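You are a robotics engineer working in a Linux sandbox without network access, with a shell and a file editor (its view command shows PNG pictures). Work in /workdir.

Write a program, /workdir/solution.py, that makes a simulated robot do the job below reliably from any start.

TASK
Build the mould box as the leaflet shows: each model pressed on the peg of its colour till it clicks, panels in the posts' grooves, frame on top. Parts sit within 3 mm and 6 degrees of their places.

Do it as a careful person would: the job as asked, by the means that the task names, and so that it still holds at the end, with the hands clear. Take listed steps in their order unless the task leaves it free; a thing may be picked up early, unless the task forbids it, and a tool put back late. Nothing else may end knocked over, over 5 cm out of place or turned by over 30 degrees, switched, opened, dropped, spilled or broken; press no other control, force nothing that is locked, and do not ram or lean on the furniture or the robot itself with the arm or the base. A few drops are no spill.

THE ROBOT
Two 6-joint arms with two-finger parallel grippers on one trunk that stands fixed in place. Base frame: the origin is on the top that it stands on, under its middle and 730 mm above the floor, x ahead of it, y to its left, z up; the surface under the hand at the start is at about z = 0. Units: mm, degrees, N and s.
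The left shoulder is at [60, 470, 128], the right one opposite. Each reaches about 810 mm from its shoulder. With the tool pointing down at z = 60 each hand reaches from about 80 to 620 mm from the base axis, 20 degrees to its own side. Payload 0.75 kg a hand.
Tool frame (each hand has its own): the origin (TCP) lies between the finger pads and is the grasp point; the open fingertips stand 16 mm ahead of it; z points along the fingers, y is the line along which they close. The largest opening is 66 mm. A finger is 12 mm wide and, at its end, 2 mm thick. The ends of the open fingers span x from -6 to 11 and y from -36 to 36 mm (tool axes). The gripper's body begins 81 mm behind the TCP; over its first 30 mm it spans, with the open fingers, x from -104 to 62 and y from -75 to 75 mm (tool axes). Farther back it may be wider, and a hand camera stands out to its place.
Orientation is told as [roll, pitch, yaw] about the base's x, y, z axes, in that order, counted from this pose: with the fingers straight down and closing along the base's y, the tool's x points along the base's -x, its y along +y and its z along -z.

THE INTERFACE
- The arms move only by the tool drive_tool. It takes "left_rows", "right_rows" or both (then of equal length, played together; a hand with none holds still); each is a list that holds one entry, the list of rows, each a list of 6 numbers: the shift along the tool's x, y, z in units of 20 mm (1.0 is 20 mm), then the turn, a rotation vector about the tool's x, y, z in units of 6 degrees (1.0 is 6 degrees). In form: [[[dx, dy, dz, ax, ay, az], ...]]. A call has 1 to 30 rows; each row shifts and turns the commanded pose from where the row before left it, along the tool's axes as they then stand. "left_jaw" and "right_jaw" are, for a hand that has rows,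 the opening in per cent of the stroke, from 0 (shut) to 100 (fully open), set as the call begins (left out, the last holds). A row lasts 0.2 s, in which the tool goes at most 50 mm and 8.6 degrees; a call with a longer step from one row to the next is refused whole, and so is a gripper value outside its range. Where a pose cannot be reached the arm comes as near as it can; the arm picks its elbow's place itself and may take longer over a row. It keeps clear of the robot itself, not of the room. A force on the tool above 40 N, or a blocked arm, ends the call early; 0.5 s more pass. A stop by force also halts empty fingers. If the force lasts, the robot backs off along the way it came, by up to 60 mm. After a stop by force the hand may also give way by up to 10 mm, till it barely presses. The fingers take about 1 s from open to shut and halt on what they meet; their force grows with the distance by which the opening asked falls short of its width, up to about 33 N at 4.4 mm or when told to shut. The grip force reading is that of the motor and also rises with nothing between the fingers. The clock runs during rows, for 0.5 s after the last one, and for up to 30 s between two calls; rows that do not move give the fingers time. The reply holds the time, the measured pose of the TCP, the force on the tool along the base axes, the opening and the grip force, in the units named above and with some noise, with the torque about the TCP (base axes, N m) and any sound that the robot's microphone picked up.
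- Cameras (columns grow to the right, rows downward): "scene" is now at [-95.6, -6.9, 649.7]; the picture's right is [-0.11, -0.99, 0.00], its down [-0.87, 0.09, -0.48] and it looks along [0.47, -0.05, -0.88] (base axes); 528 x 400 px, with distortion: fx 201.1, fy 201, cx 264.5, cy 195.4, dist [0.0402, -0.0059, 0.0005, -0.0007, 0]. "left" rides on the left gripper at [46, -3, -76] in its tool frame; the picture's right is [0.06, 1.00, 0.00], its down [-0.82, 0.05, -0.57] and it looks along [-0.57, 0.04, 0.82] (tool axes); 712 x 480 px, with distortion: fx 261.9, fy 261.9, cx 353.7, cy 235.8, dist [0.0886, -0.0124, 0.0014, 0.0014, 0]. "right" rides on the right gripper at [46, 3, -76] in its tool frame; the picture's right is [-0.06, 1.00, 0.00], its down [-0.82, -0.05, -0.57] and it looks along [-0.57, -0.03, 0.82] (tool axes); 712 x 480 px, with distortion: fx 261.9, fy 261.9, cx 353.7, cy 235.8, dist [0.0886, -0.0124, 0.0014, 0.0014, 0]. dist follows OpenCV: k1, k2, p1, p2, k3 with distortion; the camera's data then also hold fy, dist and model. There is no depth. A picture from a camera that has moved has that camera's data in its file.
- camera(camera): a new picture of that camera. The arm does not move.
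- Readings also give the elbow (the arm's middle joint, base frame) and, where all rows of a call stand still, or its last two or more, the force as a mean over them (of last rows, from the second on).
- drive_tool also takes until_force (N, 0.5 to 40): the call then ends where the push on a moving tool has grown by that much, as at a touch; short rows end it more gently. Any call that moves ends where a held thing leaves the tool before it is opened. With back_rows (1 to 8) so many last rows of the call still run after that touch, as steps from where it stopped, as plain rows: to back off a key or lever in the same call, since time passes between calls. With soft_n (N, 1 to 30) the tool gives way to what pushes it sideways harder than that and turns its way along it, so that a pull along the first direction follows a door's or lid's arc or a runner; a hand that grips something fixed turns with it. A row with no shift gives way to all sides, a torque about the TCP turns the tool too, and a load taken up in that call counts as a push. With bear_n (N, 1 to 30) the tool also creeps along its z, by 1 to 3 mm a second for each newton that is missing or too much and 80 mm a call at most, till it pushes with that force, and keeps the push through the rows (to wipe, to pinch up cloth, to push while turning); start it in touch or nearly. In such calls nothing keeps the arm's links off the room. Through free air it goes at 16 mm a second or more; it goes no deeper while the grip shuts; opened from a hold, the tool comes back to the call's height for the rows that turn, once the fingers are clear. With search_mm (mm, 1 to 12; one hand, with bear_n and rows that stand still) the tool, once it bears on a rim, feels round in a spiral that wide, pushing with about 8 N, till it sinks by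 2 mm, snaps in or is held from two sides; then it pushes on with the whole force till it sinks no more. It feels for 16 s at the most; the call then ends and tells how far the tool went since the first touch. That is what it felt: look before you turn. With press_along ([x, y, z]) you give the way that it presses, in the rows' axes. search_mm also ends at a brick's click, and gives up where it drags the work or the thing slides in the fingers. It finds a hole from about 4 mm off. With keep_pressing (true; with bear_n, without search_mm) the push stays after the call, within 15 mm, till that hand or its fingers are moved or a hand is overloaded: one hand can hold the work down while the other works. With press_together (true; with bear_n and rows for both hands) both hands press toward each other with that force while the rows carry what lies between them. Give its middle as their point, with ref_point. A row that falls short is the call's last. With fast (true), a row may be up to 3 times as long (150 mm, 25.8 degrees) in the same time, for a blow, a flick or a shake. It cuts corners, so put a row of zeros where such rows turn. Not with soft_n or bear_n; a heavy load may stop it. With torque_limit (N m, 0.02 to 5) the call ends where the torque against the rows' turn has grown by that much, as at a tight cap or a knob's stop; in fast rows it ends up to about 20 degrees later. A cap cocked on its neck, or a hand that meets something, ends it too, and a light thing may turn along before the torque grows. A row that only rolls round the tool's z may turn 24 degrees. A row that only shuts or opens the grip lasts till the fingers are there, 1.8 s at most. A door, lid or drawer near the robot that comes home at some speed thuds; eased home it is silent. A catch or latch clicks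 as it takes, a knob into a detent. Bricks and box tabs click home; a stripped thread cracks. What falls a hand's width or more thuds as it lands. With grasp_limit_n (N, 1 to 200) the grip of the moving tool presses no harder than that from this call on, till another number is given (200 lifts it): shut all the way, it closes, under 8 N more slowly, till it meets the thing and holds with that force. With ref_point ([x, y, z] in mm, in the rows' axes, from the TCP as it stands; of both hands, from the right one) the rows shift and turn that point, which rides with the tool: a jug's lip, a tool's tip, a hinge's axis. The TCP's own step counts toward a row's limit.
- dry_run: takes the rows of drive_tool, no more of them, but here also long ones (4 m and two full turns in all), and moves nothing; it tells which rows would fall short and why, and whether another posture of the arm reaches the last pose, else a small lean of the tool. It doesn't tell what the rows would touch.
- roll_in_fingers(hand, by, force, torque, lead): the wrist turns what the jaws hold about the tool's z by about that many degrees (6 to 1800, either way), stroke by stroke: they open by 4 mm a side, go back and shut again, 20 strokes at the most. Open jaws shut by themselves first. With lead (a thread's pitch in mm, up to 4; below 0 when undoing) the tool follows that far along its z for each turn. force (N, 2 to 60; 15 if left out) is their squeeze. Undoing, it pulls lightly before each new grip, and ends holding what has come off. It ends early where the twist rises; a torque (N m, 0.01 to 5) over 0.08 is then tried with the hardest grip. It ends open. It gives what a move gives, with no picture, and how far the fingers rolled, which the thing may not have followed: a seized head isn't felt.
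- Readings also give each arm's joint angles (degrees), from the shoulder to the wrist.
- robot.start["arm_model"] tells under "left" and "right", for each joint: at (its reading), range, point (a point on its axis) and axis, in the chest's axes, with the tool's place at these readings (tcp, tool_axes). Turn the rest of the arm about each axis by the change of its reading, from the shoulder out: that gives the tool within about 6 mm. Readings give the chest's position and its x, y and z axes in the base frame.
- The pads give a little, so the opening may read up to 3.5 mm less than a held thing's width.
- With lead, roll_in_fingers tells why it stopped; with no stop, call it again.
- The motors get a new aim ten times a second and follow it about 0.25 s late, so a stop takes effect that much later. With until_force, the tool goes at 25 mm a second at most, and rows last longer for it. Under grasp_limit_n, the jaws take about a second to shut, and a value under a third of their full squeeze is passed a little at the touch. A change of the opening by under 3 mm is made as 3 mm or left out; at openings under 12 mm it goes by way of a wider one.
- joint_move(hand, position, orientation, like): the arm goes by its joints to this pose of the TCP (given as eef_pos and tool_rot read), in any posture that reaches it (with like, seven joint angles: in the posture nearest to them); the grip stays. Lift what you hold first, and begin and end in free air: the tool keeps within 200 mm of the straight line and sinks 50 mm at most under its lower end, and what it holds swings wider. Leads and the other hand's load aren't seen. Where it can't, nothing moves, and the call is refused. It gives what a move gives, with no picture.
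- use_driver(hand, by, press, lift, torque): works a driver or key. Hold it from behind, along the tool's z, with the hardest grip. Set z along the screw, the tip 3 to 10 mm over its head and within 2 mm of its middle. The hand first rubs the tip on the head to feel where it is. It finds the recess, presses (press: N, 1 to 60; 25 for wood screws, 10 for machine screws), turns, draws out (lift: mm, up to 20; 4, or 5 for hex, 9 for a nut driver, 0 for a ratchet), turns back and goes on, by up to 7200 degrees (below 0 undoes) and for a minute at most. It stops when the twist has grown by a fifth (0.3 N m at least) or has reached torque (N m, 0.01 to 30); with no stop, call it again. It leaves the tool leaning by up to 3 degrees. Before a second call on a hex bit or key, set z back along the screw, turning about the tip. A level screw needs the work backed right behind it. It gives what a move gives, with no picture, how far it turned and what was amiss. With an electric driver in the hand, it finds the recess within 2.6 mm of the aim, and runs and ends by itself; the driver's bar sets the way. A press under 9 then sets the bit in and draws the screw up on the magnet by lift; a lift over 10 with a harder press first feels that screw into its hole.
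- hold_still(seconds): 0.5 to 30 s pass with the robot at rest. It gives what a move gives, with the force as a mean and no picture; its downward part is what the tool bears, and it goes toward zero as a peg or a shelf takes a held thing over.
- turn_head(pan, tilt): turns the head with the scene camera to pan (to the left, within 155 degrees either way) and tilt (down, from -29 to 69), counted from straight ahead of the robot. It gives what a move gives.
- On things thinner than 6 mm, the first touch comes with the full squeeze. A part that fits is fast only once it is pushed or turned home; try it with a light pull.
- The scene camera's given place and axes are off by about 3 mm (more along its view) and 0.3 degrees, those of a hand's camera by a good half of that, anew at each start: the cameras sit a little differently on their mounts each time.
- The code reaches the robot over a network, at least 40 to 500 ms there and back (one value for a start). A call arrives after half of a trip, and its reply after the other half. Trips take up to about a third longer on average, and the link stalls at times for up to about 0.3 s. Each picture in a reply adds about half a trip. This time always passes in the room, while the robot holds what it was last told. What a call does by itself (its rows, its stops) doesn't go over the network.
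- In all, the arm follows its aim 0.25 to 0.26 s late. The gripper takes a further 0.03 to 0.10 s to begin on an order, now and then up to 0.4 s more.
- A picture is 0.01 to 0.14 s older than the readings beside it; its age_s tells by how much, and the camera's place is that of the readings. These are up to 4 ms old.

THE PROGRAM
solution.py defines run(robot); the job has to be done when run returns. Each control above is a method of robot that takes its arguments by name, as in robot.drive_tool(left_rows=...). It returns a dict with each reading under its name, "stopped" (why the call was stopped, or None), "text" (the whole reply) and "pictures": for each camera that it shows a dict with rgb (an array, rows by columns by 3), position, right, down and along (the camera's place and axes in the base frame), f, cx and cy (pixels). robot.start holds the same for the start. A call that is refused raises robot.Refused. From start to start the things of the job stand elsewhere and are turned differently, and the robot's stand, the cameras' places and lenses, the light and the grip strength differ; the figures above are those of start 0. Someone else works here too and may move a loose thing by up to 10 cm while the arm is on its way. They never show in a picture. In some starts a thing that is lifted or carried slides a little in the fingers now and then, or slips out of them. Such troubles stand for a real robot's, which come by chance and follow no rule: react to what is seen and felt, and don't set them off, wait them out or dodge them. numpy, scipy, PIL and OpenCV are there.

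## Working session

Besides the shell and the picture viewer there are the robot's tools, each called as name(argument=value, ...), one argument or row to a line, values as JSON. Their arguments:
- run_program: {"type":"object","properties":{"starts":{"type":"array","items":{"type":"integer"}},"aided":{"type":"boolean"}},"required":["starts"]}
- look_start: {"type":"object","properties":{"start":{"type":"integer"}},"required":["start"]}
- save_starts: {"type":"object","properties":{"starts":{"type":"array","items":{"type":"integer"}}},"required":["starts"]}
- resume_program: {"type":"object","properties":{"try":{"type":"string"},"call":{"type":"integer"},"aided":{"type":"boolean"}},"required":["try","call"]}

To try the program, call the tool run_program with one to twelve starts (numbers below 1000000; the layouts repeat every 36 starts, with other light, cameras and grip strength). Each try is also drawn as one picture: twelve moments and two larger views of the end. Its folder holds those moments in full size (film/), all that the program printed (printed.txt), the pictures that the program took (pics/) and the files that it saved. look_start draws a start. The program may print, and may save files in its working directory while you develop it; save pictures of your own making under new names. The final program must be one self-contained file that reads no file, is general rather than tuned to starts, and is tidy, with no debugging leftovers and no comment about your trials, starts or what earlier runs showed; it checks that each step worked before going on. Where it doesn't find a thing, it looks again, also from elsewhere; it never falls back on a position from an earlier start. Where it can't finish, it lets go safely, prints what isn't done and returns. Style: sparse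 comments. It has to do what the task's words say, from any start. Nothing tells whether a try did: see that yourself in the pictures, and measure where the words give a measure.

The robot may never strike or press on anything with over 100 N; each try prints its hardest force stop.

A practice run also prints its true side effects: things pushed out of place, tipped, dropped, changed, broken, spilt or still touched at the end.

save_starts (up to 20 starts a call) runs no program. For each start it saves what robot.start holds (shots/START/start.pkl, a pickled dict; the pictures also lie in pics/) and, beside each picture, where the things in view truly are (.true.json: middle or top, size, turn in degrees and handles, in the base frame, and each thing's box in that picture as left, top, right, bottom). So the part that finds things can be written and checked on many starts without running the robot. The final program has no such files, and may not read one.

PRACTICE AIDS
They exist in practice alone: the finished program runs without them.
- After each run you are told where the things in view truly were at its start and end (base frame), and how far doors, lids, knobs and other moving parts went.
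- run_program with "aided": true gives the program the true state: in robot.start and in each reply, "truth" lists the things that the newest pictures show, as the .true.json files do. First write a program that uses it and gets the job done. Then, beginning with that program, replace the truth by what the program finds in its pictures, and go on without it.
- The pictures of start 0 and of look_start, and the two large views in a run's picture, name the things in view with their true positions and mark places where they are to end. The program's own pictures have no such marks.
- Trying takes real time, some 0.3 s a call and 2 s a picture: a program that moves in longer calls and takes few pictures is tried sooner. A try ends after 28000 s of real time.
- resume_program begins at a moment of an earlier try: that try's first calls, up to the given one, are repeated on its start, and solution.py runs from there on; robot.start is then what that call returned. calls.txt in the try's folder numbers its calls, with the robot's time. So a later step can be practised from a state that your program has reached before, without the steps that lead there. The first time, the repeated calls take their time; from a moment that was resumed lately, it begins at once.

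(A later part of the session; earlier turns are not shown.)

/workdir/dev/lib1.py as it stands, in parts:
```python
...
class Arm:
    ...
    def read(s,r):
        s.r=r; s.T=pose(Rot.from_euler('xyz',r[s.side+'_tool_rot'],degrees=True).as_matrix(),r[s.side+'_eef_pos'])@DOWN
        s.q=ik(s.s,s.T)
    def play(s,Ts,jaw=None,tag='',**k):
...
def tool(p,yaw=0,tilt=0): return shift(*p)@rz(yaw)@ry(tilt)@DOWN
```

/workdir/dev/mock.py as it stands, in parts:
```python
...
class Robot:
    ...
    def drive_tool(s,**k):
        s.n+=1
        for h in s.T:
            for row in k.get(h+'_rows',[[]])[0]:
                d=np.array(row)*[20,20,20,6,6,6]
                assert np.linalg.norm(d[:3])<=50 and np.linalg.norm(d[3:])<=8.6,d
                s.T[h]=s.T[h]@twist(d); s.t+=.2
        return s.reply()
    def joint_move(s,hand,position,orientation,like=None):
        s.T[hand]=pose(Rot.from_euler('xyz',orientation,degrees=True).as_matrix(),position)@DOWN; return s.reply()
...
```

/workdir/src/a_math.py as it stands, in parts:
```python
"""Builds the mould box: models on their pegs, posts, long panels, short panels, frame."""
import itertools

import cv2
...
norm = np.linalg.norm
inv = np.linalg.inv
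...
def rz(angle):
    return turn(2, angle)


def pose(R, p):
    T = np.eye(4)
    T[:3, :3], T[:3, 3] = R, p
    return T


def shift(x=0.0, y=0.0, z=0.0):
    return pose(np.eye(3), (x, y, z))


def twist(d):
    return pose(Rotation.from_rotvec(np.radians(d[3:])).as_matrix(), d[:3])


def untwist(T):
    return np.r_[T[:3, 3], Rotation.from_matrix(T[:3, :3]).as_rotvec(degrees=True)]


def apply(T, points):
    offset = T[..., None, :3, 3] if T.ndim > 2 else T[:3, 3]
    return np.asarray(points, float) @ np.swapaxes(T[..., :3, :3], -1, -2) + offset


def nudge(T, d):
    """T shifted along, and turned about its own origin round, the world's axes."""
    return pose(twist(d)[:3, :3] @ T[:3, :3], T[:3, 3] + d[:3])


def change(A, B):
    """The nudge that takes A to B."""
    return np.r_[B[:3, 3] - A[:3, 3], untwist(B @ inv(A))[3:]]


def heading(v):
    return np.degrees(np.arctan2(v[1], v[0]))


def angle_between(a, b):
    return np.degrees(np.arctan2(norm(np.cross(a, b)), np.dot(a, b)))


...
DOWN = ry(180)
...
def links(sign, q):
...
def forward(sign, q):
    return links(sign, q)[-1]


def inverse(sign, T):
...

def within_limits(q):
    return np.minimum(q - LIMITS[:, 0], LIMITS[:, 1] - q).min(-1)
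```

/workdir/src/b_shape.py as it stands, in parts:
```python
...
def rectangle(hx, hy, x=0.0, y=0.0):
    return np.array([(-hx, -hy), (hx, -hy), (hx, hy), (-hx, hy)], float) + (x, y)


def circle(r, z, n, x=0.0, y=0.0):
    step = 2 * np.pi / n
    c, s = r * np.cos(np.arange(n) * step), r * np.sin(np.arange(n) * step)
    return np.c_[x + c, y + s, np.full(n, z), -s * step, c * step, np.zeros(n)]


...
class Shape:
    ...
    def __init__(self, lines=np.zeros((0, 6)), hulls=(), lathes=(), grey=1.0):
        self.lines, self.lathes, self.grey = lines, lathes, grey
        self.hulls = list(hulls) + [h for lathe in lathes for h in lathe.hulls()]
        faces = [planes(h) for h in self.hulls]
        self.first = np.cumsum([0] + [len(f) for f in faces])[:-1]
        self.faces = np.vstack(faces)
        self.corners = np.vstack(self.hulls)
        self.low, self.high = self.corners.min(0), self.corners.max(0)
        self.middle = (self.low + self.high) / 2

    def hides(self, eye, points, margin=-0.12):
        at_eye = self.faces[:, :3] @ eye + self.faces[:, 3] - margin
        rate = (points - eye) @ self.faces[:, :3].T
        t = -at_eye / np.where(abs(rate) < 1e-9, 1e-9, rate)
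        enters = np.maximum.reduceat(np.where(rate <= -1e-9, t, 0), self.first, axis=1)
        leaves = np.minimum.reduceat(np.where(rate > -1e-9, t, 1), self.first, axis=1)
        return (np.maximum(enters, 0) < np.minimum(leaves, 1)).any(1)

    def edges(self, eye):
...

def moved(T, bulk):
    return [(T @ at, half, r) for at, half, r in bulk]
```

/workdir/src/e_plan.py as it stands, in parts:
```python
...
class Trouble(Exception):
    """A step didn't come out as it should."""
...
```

View /workdir/view/a.png

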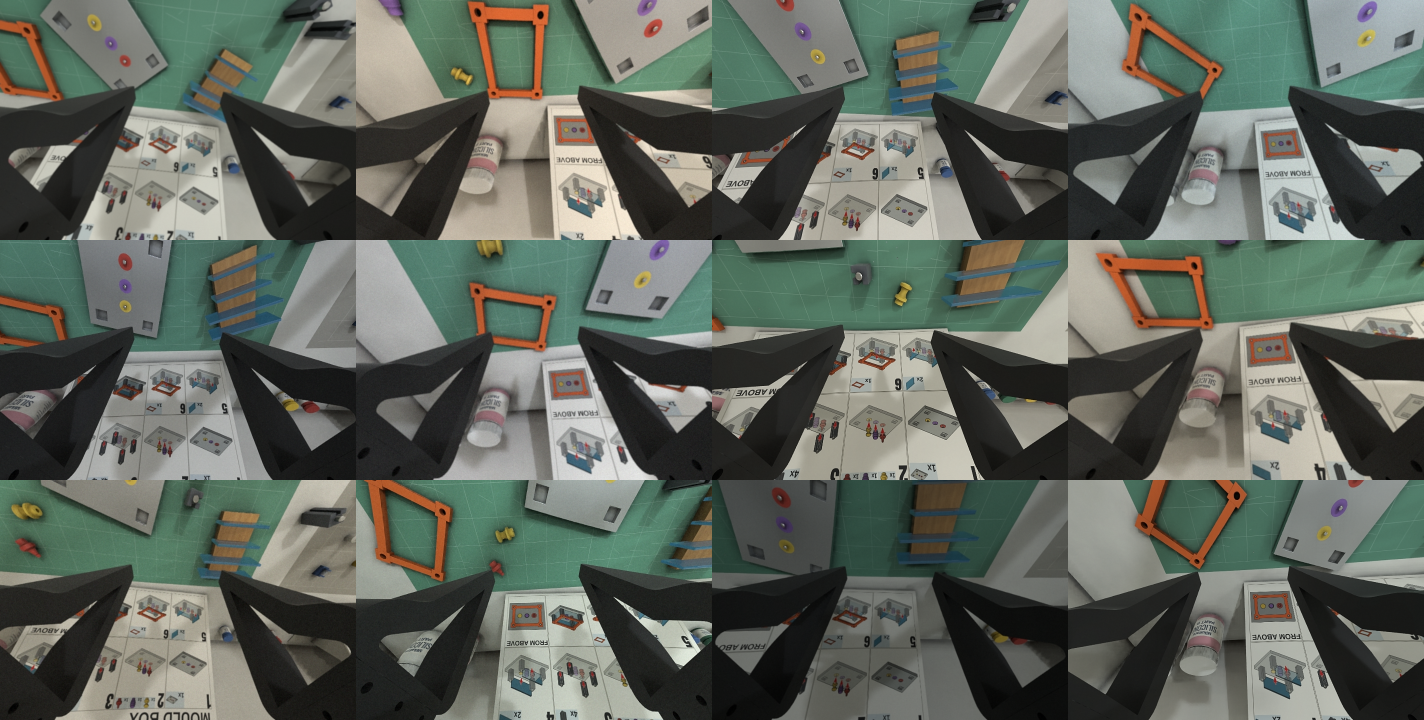

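```bash
cd /workdir && python3 - <<'E'
import re
def sub(f,a,b,n=1):
    s=open(f).read(); assert a in s,(f,a); open(f,'w').write(s.replace(a,b,n))
sub('src/a_math.py','import itertools\n','import copy\nimport itertools\n')
sub('src/a_math.py','''def within_limits(q):''','''def jacobian(sign, q, point):
    """The nudge that each joint's degree gives to a point riding on the tool."""
    frames = links(sign, q)
    axes = np.array([T[:3, k] * (sign if k == 2 else 1) for T, k in zip(frames, (2, 1, 1, 2, 1, 2))])
    levers = point - np.array([T[:3, 3] for T in frames])
    return np.c_[np.radians(np.cross(axes, levers)), axes].T


def within_limits(q):''')
sub('src/a_math.py','''def angle_between(a, b):''','''def levelled(T, z):
    return shift(T[0, 3], T[1, 3], z) @ rz(heading(T[:3, 0]))


def angle_between(a, b):''')
sub('src/b_shape.py','''        self.middle = (self.low + self.high) / 2

    def hides(self, eye, points, margin=-0.12):
        at_eye = self.faces[:, :3] @ eye + self.faces[:, 3] - margin
        rate = (points - eye) @ self.faces[:, :3].T
''','''        self.middle, self.radius = (self.low + self.high) / 2, norm(self.high - self.low) / 2

    def hides(self, eye, points, margin=-0.12):
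        rays = points - eye
        hidden = norm(np.cross(rays, self.middle - eye), axis=1) < (self.radius + 2) * norm(rays, axis=1)
        at_eye = self.faces[:, :3] @ eye + self.faces[:, 3] - margin
        rate = rays[hidden] @ self.faces[:, :3].T
''')
sub('src/b_shape.py','''        return (np.maximum(enters, 0) < np.minimum(leaves, 1)).any(1)
''','''        hidden[hidden] = (np.maximum(enters, 0) < np.minimum(leaves, 1)).any(1)
        return hidden
''')
sub('src/b_shape.py','''def moved(T, bulk):''','''def corners_of(piece):
    T, (x, y, z), r = piece
    rim = (rectangle(x, y)[:, None] + circle(r, 0, 12 if r else 1)[:, :2]).reshape(-1, 2)
    return apply(T, [(*p, side * z) for p in rim for side in (1, -1)])


def moved(T, bulk):''')
E
cat > src/d_view.py <<'E'
# ---------------------------------------------------------------- pictures

OPPONENT = np.array([[0.577, 0.577, 0.577], [0.707, -0.707, 0], [0.408, 0.408, -0.816]], np.float32)
# middle hue, its spread, least saturation
HUES = {"red": (2, 10, 0.4), "orange": (19, 7, 0.52), "yellow": (49, 9, 0.38), "blue": (203, 20, 0.28), "purple": (265, 25, 0.22)}


def camera_pose(picture):
    R = np.c_[picture["right"], picture["down"], picture["along"]]
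    return pose(Rotation.from_matrix(R).as_matrix(), picture["position"])


def white_of(picture):
    pixels = cv2.blur(picture["rgb"].astype(np.float32), (5, 5)).reshape(-1, 3)[::7]
    pale = pixels[pixels.min(1) >= 0.75 * pixels.max(1)]
    low, high = np.percentile(pale.sum(1), [70, 92])
    return pale[(pale.sum(1) >= low) & (pale.sum(1) <= high)].mean(0)


def sample(image, pixels):
    return cv2.remap(image, pixels.astype(np.float32), None, cv2.INTER_LINEAR, borderMode=cv2.BORDER_REPLICATE)


class View:
    """One picture, its camera's pose T, and the things known to stand in the way: (owner, shape, pose)."""

    def __init__(self, picture, T, white):
        self.T, self.blockers = T, []
        self.f = np.array([picture["f"], picture["fy"]])
        self.c = np.array([picture["cx"], picture["cy"]])
        self.dist = np.array(picture["dist"], float)
        self.load((picture["rgb"] * 160.0 / white).astype(np.float32))

    def load(self, rgb):
        self.rgb = cv2.GaussianBlur(rgb, (0, 0), 0.7)
        self.image = self.rgb @ OPPONENT.T
        self.size = np.array(rgb.shape[1::-1])
        self.grain = 1.0 + 1.6 * np.median(norm(np.diff(self.image, axis=1), axis=2))
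        self.ridges = {}

    def coarse(self):
        small = copy.copy(self)
        small.f, small.c = self.f / 4, (self.c - 1.5) / 4
        small.load(cv2.resize(self.rgb, None, fx=0.25, fy=0.25, interpolation=cv2.INTER_AREA))
        return small

    def counted_from(self, frame):
        other, back = copy.copy(self), inv(frame)
        other.T, other.blockers = back @ self.T, [(owner, shape, back @ T) for owner, shape, T in self.blockers]
        return other

    def project(self, points):
        p = (points - self.T[:3, 3]) @ self.T[:3, :3]
        depth = np.maximum(p[..., 2], 1e-3)
        x, y = p[..., 0] / depth, p[..., 1] / depth
        r = np.minimum(x * x + y * y, 4)
        k1, k2, p1, p2, k3 = self.dist
        k = 1 + r * (k1 + r * (k2 + r * k3))
        return np.stack([x * k + 2 * p1 * x * y + p2 * (r + 2 * x * x),
                         y * k + p1 * (r + 2 * y * y) + 2 * p2 * x * y], -1) * self.f + self.c

    def scale(self, point):
        """Millimetres per pixel."""
        return max((point - self.T[:3, 3]) @ self.T[:3, 2], 20.0) / self.f[0]

    def sees(self, points, but=()):
        uv = self.project(points)
        seen = ((uv > 3) & (uv < self.size - 4)).all(1)
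        for owner, shape, T in self.blockers:
            if seen.any() and owner not in but:
                back = inv(T)
                seen[seen] = ~shape.hides(apply(back, self.T[:3, 3]), apply(back, points[seen]), 0.6)
        return seen

    def likeness(self, colour):
        hue, saturation, value = cv2.split(cv2.cvtColor(self.rgb / 160, cv2.COLOR_RGB2HSV))
        if colour == "dark":
            return np.clip((0.62 - value) / 0.16, 0, 1) * np.clip((0.34 - saturation) / 0.1, 0, 1)
        middle, spread, least = HUES[colour]
        near = np.clip(1.7 - abs((hue - middle + 180) % 360 - 180) / spread, 0, 1)
        return near * np.clip((saturation - least) / 0.15 + 0.5, 0, 1) * (value > 0.12)

    def tint(self, colour, points):
        return sample(self.likeness(colour), self.project(points)[None])[0]

    def cover(self, hulls, balls=()):
        """The part of the picture that these convex pieces and balls take up."""
        mask = np.zeros(self.rgb.shape[:2], np.uint8)
        for hull in hulls:
            uv = self.project(hull[(hull - self.T[:3, 3]) @ self.T[:3, 2] > 8])
            if len(uv) > 2:
                cv2.fillConvexPoly(mask, cv2.convexHull(np.clip(uv, -5000, 5000).round().astype(np.int32)), 1)
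        for *centre, r in balls:
            uv = np.clip(self.project(np.array(centre)), -5000, 5000)
            cv2.circle(mask, (int(uv[0]), int(uv[1])), int(1.1 * r / self.scale(np.array(centre))), 1, -1)
        return cv2.dilate(mask, np.ones((3, 3), np.uint8), iterations=int(self.f[0] / 120)) > 0

    def spots(self, colour, radius, heights, area, covered):
        """Places (x, y) in the area where a patch of that colour and about that radius stands out, best first."""
        cell, rim = 3, 30
        x, y = np.meshgrid(np.arange(area[0] - rim, area[1] + rim, cell), np.arange(area[2] - rim, area[3] + rim, cell))
        like = np.pad((self.likeness(colour) * ~covered)[1:-1, 1:-1], 1)
        top = np.mean([sample(like, self.project(np.stack([x, y, np.full(x.shape, z)], -1))) for z in heights], 0)
        score = cv2.GaussianBlur(top, (0, 0), 0.6 * radius / cell) - cv2.GaussianBlur(top, (0, 0), 1.7 * radius / cell)
        width = 2 * int(1.5 * radius / cell) + 1
        peaks = (score >= cv2.dilate(score, np.ones((width, width), np.uint8))) & (score > 0.015)
        peaks &= (x >= area[0]) & (x <= area[1]) & (y >= area[2]) & (y <= area[3])
        return sorted(zip(score[peaks], np.c_[x[peaks], y[peaks]]), key=lambda entry: -entry[0])

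    def edges(self, shape, T, but=()):
        """The shape's visible edge points (own frame), with their pixels, normals and lengths in the picture."""
        found = shape.edges(apply(inv(T), self.T[:3, 3]))
        found = found[self.sees(apply(T, found[:, :3]), but)]
        uv = self.project(apply(T, found[:, :3]))
        along = self.project(apply(T, found[:, :3] + 0.1 * found[:, 3:])) - uv
        length = norm(along, axis=1) + 1e-9
        return found[:, :3], uv, along[:, ::-1] * [1, -1] / length[:, None], np.minimum(10 * length, 12)

    def nearest_edges(self, uv, normal, reach, grey):
        """Distance along each normal to the likeliest edge, and its strength over the grain."""
        t = np.arange(-reach - 1, reach + 1.01, 0.5)
        across = uv[:, None] + normal[:, None] * t[:, None]
        side = (normal[:, ::-1] * [1, -1])[:, None]
        profile = sum(sample(self.image, across + k * side) for k in (-1, 0, 1)) * np.array([grey, 1, 1]) / 3
        slope, t = norm(profile[:, 2:] - profile[:, :-2], axis=2), t[1:-1]
        peak = (slope[:, 1:-1] >= slope[:, :-2]) & (slope[:, 1:-1] > slope[:, 2:])
        capped = np.minimum(slope[:, 1:-1], 4 * self.grain) + 0.15 * slope[:, 1:-1]
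        i = np.argmax(capped * peak * np.exp(-0.5 * (t[1:-1] / (0.7 * reach)) ** 2), 1) + 1
        row = np.arange(len(i))
        a, b, c = slope[row, i - 1], slope[row, i], slope[row, i + 1]
        fine = np.clip(0.25 * (c - a) / np.maximum(2 * b - a - c, 1e-6), -0.25, 0.25)
        return t[i] + fine, b * peak[row, i - 1] / self.grain

    def ridge(self, grey):
        """Edge strength for eight directions, for trying many poses at once."""
        if grey not in self.ridges:
            image = self.image * np.array([grey, 1, 1], np.float32)
            gx, gy = (cv2.Sobel(image, -1, i, 1 - i) / 8 for i in (1, 0))
            xx, xy, yy = (gx * gx).sum(2), (gx * gy).sum(2), (gy * gy).sum(2)
            maps = []
            for a in np.arange(8) * np.pi / 8:
                aligned = (xx - yy) * np.cos(2 * a) + 2 * xy * np.sin(2 * a)
                maps.append(cv2.GaussianBlur(aligned / (xx + yy + 2 * self.grain ** 2), (0, 0), 0.7))
            self.ridges[grey] = np.array(maps, np.float32)
        return self.ridges[grey]

    def support(self, shape, uv, normal):
        way = np.round(np.arctan2(normal[:, 1], normal[:, 0]) * 8 / np.pi).astype(int) % 8
        at = np.clip(np.round(uv).astype(int), 0, self.size - 1)
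        return self.ridge(shape.grey)[way, at[..., 1], at[..., 0]]


class Fit:
    """A pose, the share of the expected edges that the pictures show there, and their length in pixels."""

    def __init__(self, T, share=0.0, length=0.0, spread=None):
        self.T, self.share, self.length, self.spread = T, share, length, spread
        self.evidence = (share - 0.3) * length


def best_of(fits):
    return max(fits, key=lambda found: found.evidence if found.length else -np.inf, default=Fit(np.eye(4)))


def fit(views, shape, T, slack, but=(), prior=None, reaches=(4, 2.5, 1.5, 1.5)):
    """Lays the shape's edges on the pictures'. slack: the spread of the pose about prior, per world axis."""
    prior, weight = T if prior is None else prior, 1 / np.array(slack, float) ** 2
    for reach in reaches:
        terms = []
        for view in views:
            points, uv, normal, length = view.edges(shape, T, but)
            if len(points):
                miss, strength = view.nearest_edges(uv, normal, reach, shape.grey)
                world = apply(T, points)
                moves = [np.tile(e, (len(world), 1)) for e in np.eye(3)]
                moves += [np.cross(np.radians(e), world - T[:3, 3]) for e in np.eye(3)]
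                J = [((view.project(world + 0.01 * m) - uv) * normal).sum(1) * 100 for m in moves]
                terms.append(np.c_[np.array(J).T, miss, strength, length])
        if sum(map(len, terms)) < 8:
            return Fit(T)
        terms = np.vstack(terms)
        J, (miss, strength, length) = terms[:, :6], terms[:, 6:].T
        trust = np.clip((strength - 0.7) / 2.5, 0, 1) * length / (4 + length.sum() / 400)
        d, back = np.zeros(6), change(T, prior)
        for width in reach * np.array([0.7, 0.45, 0.3, 0.25, 0.25]):
            w = trust / (1 + ((miss - J @ d) / width) ** 2)
            spread = inv(J.T @ (J * w[:, None]) + np.diag(weight))
            d = spread @ (J.T @ (w * miss) + weight * back)
        T = nudge(T, d)
        met = np.clip(strength - 0.6, 0, 1) * np.exp(-((miss - J @ d) / 0.9) ** 2)
    return Fit(T, met @ length / length.sum(), length.sum(), spread)


def search(view, shape, poses, span, but=(), axes=(0, 1)):
    """Slides each of the poses along the two axes by up to span; returns the best place of each, best first."""
    step = 1.4 * view.scale(poses[0][:3, 3])
    steps = np.arange(-int(span / step), int(span / step) + 1) * step
    grid = np.array(list(itertools.product(steps, steps))) @ np.eye(3)[list(axes)]
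    ranked = []
    for T in poses:
        points, uv, normal, length = view.edges(shape, T, but)
        if len(points) >= 12:
            skip = int(2 * len(points) / min(length.sum(), 400)) + 1
            pixels = view.project(apply(T, points[::skip]) + grid[:, None])
            score = view.support(shape, pixels, normal[::skip]) @ length[::skip] * skip
            ranked.append((score.max(), shift(*grid[score.argmax()]) @ T))
    return [T for _, T in sorted(ranked, key=lambda entry: -entry[0])]


E
cat > src/f_arm.py <<'E'
# ---------------------------------------------------------------- the arms

PLAY = np.array([0.14, 0.9, 0.36, 0.12, 0.2, 0.16])  # degrees that a joint trails its command
STIFFNESS = np.array([43, 290, 230, 78, 37, 10])  # N m per radian
ROW = np.array([20, 20, 20, 6, 6, 6])


class Dropped(Trouble):
    """The part is no longer between the fingers."""


def eased(count):
    t = np.linspace(0, 1, count + 1)[1:]
    return 0.35 * t + 0.65 * t * t * (3 - 2 * t)


class Arm:
    """One arm. Its joints read with offsets and trail their commands; q and T are its true posture and tool pose."""

    def __init__(self, robot, side):
        self.robot, self.side, self.sign = robot, side, 1 if side == "right" else -1
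        self.offsets, self.way, self.bias = np.zeros(6), np.zeros(6), np.array([0, -1.0, 0, 0, 0, 0])
        self.held, self.opening, self.parked, self.calibrated = None, 66, False, False
        self.take(robot.start)
        self.mount = self.nominal_mount = inv(self.T) @ camera_pose(robot.start["pictures"][side])
        self.command = self.reading
        self.take(robot.joint_move(hand=side, position=robot.start[side + "_eef_pos"], orientation=robot.start[side + "_tool_rot"]))

    @property
    def q(self):
        return self.reading + self.offsets

    @property
    def T(self):
        return forward(self.sign, self.q)

    def take(self, reply):
        R = Rotation.from_euler("xyz", reply[self.side + "_tool_rot"], degrees=True).as_matrix()
        self.reading = inverse(self.sign, pose(R, reply[self.side + "_eef_pos"]) @ DOWN)
        self.force, self.width = np.array(reply[self.side + "_force"]), reply[self.side + "_grip_width"]
        self.clicked = "click" in reply["text"].lower() if "text" in reply else False

    def drive(self, commands, opening=None):
        rows, at = [], forward(self.sign, self.command)
        for command in commands:
            step = untwist(inv(at) @ forward(self.sign, command))
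            count = int(max(norm(step[:3]) / 48, norm(step[3:]) / 8.4)) + 1
            for between in np.linspace(self.command, command, count + 1)[1:]:
                rows.append((untwist(inv(at) @ forward(self.sign, between)) / ROW).tolist())
                at = forward(self.sign, between)
            self.command = command
        self.opening = self.opening if opening is None else opening
        jaw = {} if opening is None else {self.side + "_jaw": float(opening / 0.66)}
        for first in range(0, len(rows), 30):
            reply = self.robot.drive_tool(**{self.side + "_rows": [rows[first:first + 30]]}, **jaw)
            self.take(reply)
            jaw = {}
            trace(self, reply, len(rows))  # DBG
            if reply["stopped"]:
                self.command, self.way = self.reading, np.zeros(6)
            if self.held and self.width < 0.4 * self.held.gripped:
                raise Dropped(f"the {self.held.kind.name} slipped out of the fingers")
            if reply["stopped"]:
                raise Trouble(f"the {self.side} arm was stopped: {reply['stopped']}")

    def send(self, postures, opening=None, free=True, bend=0.0):
        """Leads each joint by its play. In free air the arm's sag is learnt from where it ends."""
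        commands, q = [], self.q
        for posture in postures:
            self.way = np.where(abs(posture - q) > 1e-3, np.sign(posture - q), self.way)
            commands.append(posture - self.offsets + self.bias + self.way * PLAY + bend)
            q = posture
        self.drive(commands, opening)
        if free:
            self.bias = self.command - self.reading - self.way * PLAY

    def jaws(self, opening):
        self.drive([self.command], opening)

    def follow(self, legs, opening=None):
        """Goes along each leg (postures), slowing at the corners."""
        postures = []
        for leg in legs:
            leg = np.vstack([np.linspace(a, b, 12, endpoint=False) for a, b in zip(leg, leg[1:])] + [leg[-1]])
            T = forward(self.sign, leg)
            turns = Rotation.from_matrix(T[1:, :3, :3] @ T[:-1, :3, :3].transpose(0, 2, 1)).magnitude()
            effort = np.maximum(norm(np.diff(T[:, :3, 3], axis=0), axis=1) / 30, np.degrees(turns) / 6.2)
            effort = np.r_[0, np.cumsum(np.maximum(effort, abs(np.diff(leg, axis=0)).max(1) / 7))]
            if effort[-1] > 0.05:
                rows = np.array([np.interp(eased(int(effort[-1]) + 2) * effort[-1], effort, joint) for joint in leg.T]).T
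                if postures and len(postures) + len(rows) > 30:
                    self.send(postures, opening)
                    postures, opening = [], None
                postures += list(rows)
        self.send(postures or [self.q], opening)

    def glide(self, goal, point, lever, pace=7, **how):
        """Takes a point of the tool straight to where the goal has it, sparing joints that would have to reverse.

        lever: the millimetres that one degree of the tool's turn is worth."""
        at, q = shift(*point), self.q
        start, weight = self.T @ at, np.repeat([1, lever], 3)
        whole = change(start, goal @ at)

        def solve(J, miss, used):
            A = J * weight[:, None] * used
            return np.linalg.solve(A.T @ A + 1e-3 * np.eye(6), A.T @ (weight * miss))

        def cost(used):
            J = jacobian(self.sign, q, start[:3, 3])
            step = solve(J, whole, used)
            risk = 0.3 * PLAY * norm(J * weight[:, None], axis=0) * (step * self.way < 0)
            return norm(weight * (whole - J @ step)) ** 2 + risk @ risk + 0.02 * step @ step

        choices = np.array(list(itertools.product((1, 0), repeat=6)))
        used = min(choices if norm(weight * whole) < 25 else choices[:1], key=cost)
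        postures = []
        for t in eased(int(max(norm(whole[:3]) / pace, norm(whole[3:]) / 3)) + 1):
            for _ in range(2):
                T = forward(self.sign, q) @ at
                q = q + solve(jacobian(self.sign, q, T[:3, 3]), change(T, nudge(start, whole * t)), used)
            postures.append(q)
        if within_limits(q) < -6:
            raise Trouble(f"out of the {self.side} arm's reach")
        self.send(postures, **how)

    def miss(self, goal, point, lever):
        d = change(self.T @ shift(*point), goal @ shift(*point))
        return norm(d * [1, 1, 0.5, 0.5 * lever, 0.5 * lever, 0.5 * lever])

    def settle(self, goal, point, lever, tolerance):
        for _ in range(5):
            if self.miss(goal, point, lever) < tolerance:
                break
            self.glide(goal, point, lever)

    def bear(self, goal, point, force):
        """Aims at the goal and bends the joints' springs by as much as a downward force at the point takes."""
        J = jacobian(self.sign, self.q, apply(self.T, point))
        bend = np.degrees(-force * np.degrees(J[2]) / 1000 / STIFFNESS)
        self.send([inverse(self.sign, goal)] * 2, free=False, bend=bend)


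def calibration(sign, sightings, marks):
    """Joint offsets, the camera's seat and the marks' places that best explain what the hand's camera saw."""

    def unpack(x):
        return x[:6], twist(x[6:12]), {mark: nudge(mark.T, np.r_[d[:3], 0, 0, d[3]]) for mark, d in zip(marks, x[12:].reshape(-1, 4))}

    def misses(x):
        offsets, seat, places = unpack(x)
        return np.concatenate([weight @ change(forward(sign, reading + offsets) @ mount @ seat @ seen, places[mark])
                               for mark, reading, mount, seen, weight in sightings] + [x / spread])

    spread = np.r_[2, 2, 2, 3, 3, 4, 2.5, 2.5, 2.5, 0.3, 0.3, 0.3, np.tile([4, 4, 0.4, 1.5], len(marks))]
    solved = least_squares(misses, np.zeros(len(spread)), x_scale=spread, loss="soft_l1", f_scale=2, max_nfev=40)
    return *unpack(solved.x), norm(solved.fun[:6 * len(sightings)].reshape(-1, 6), axis=1)


E
```

```text
(no output)
```

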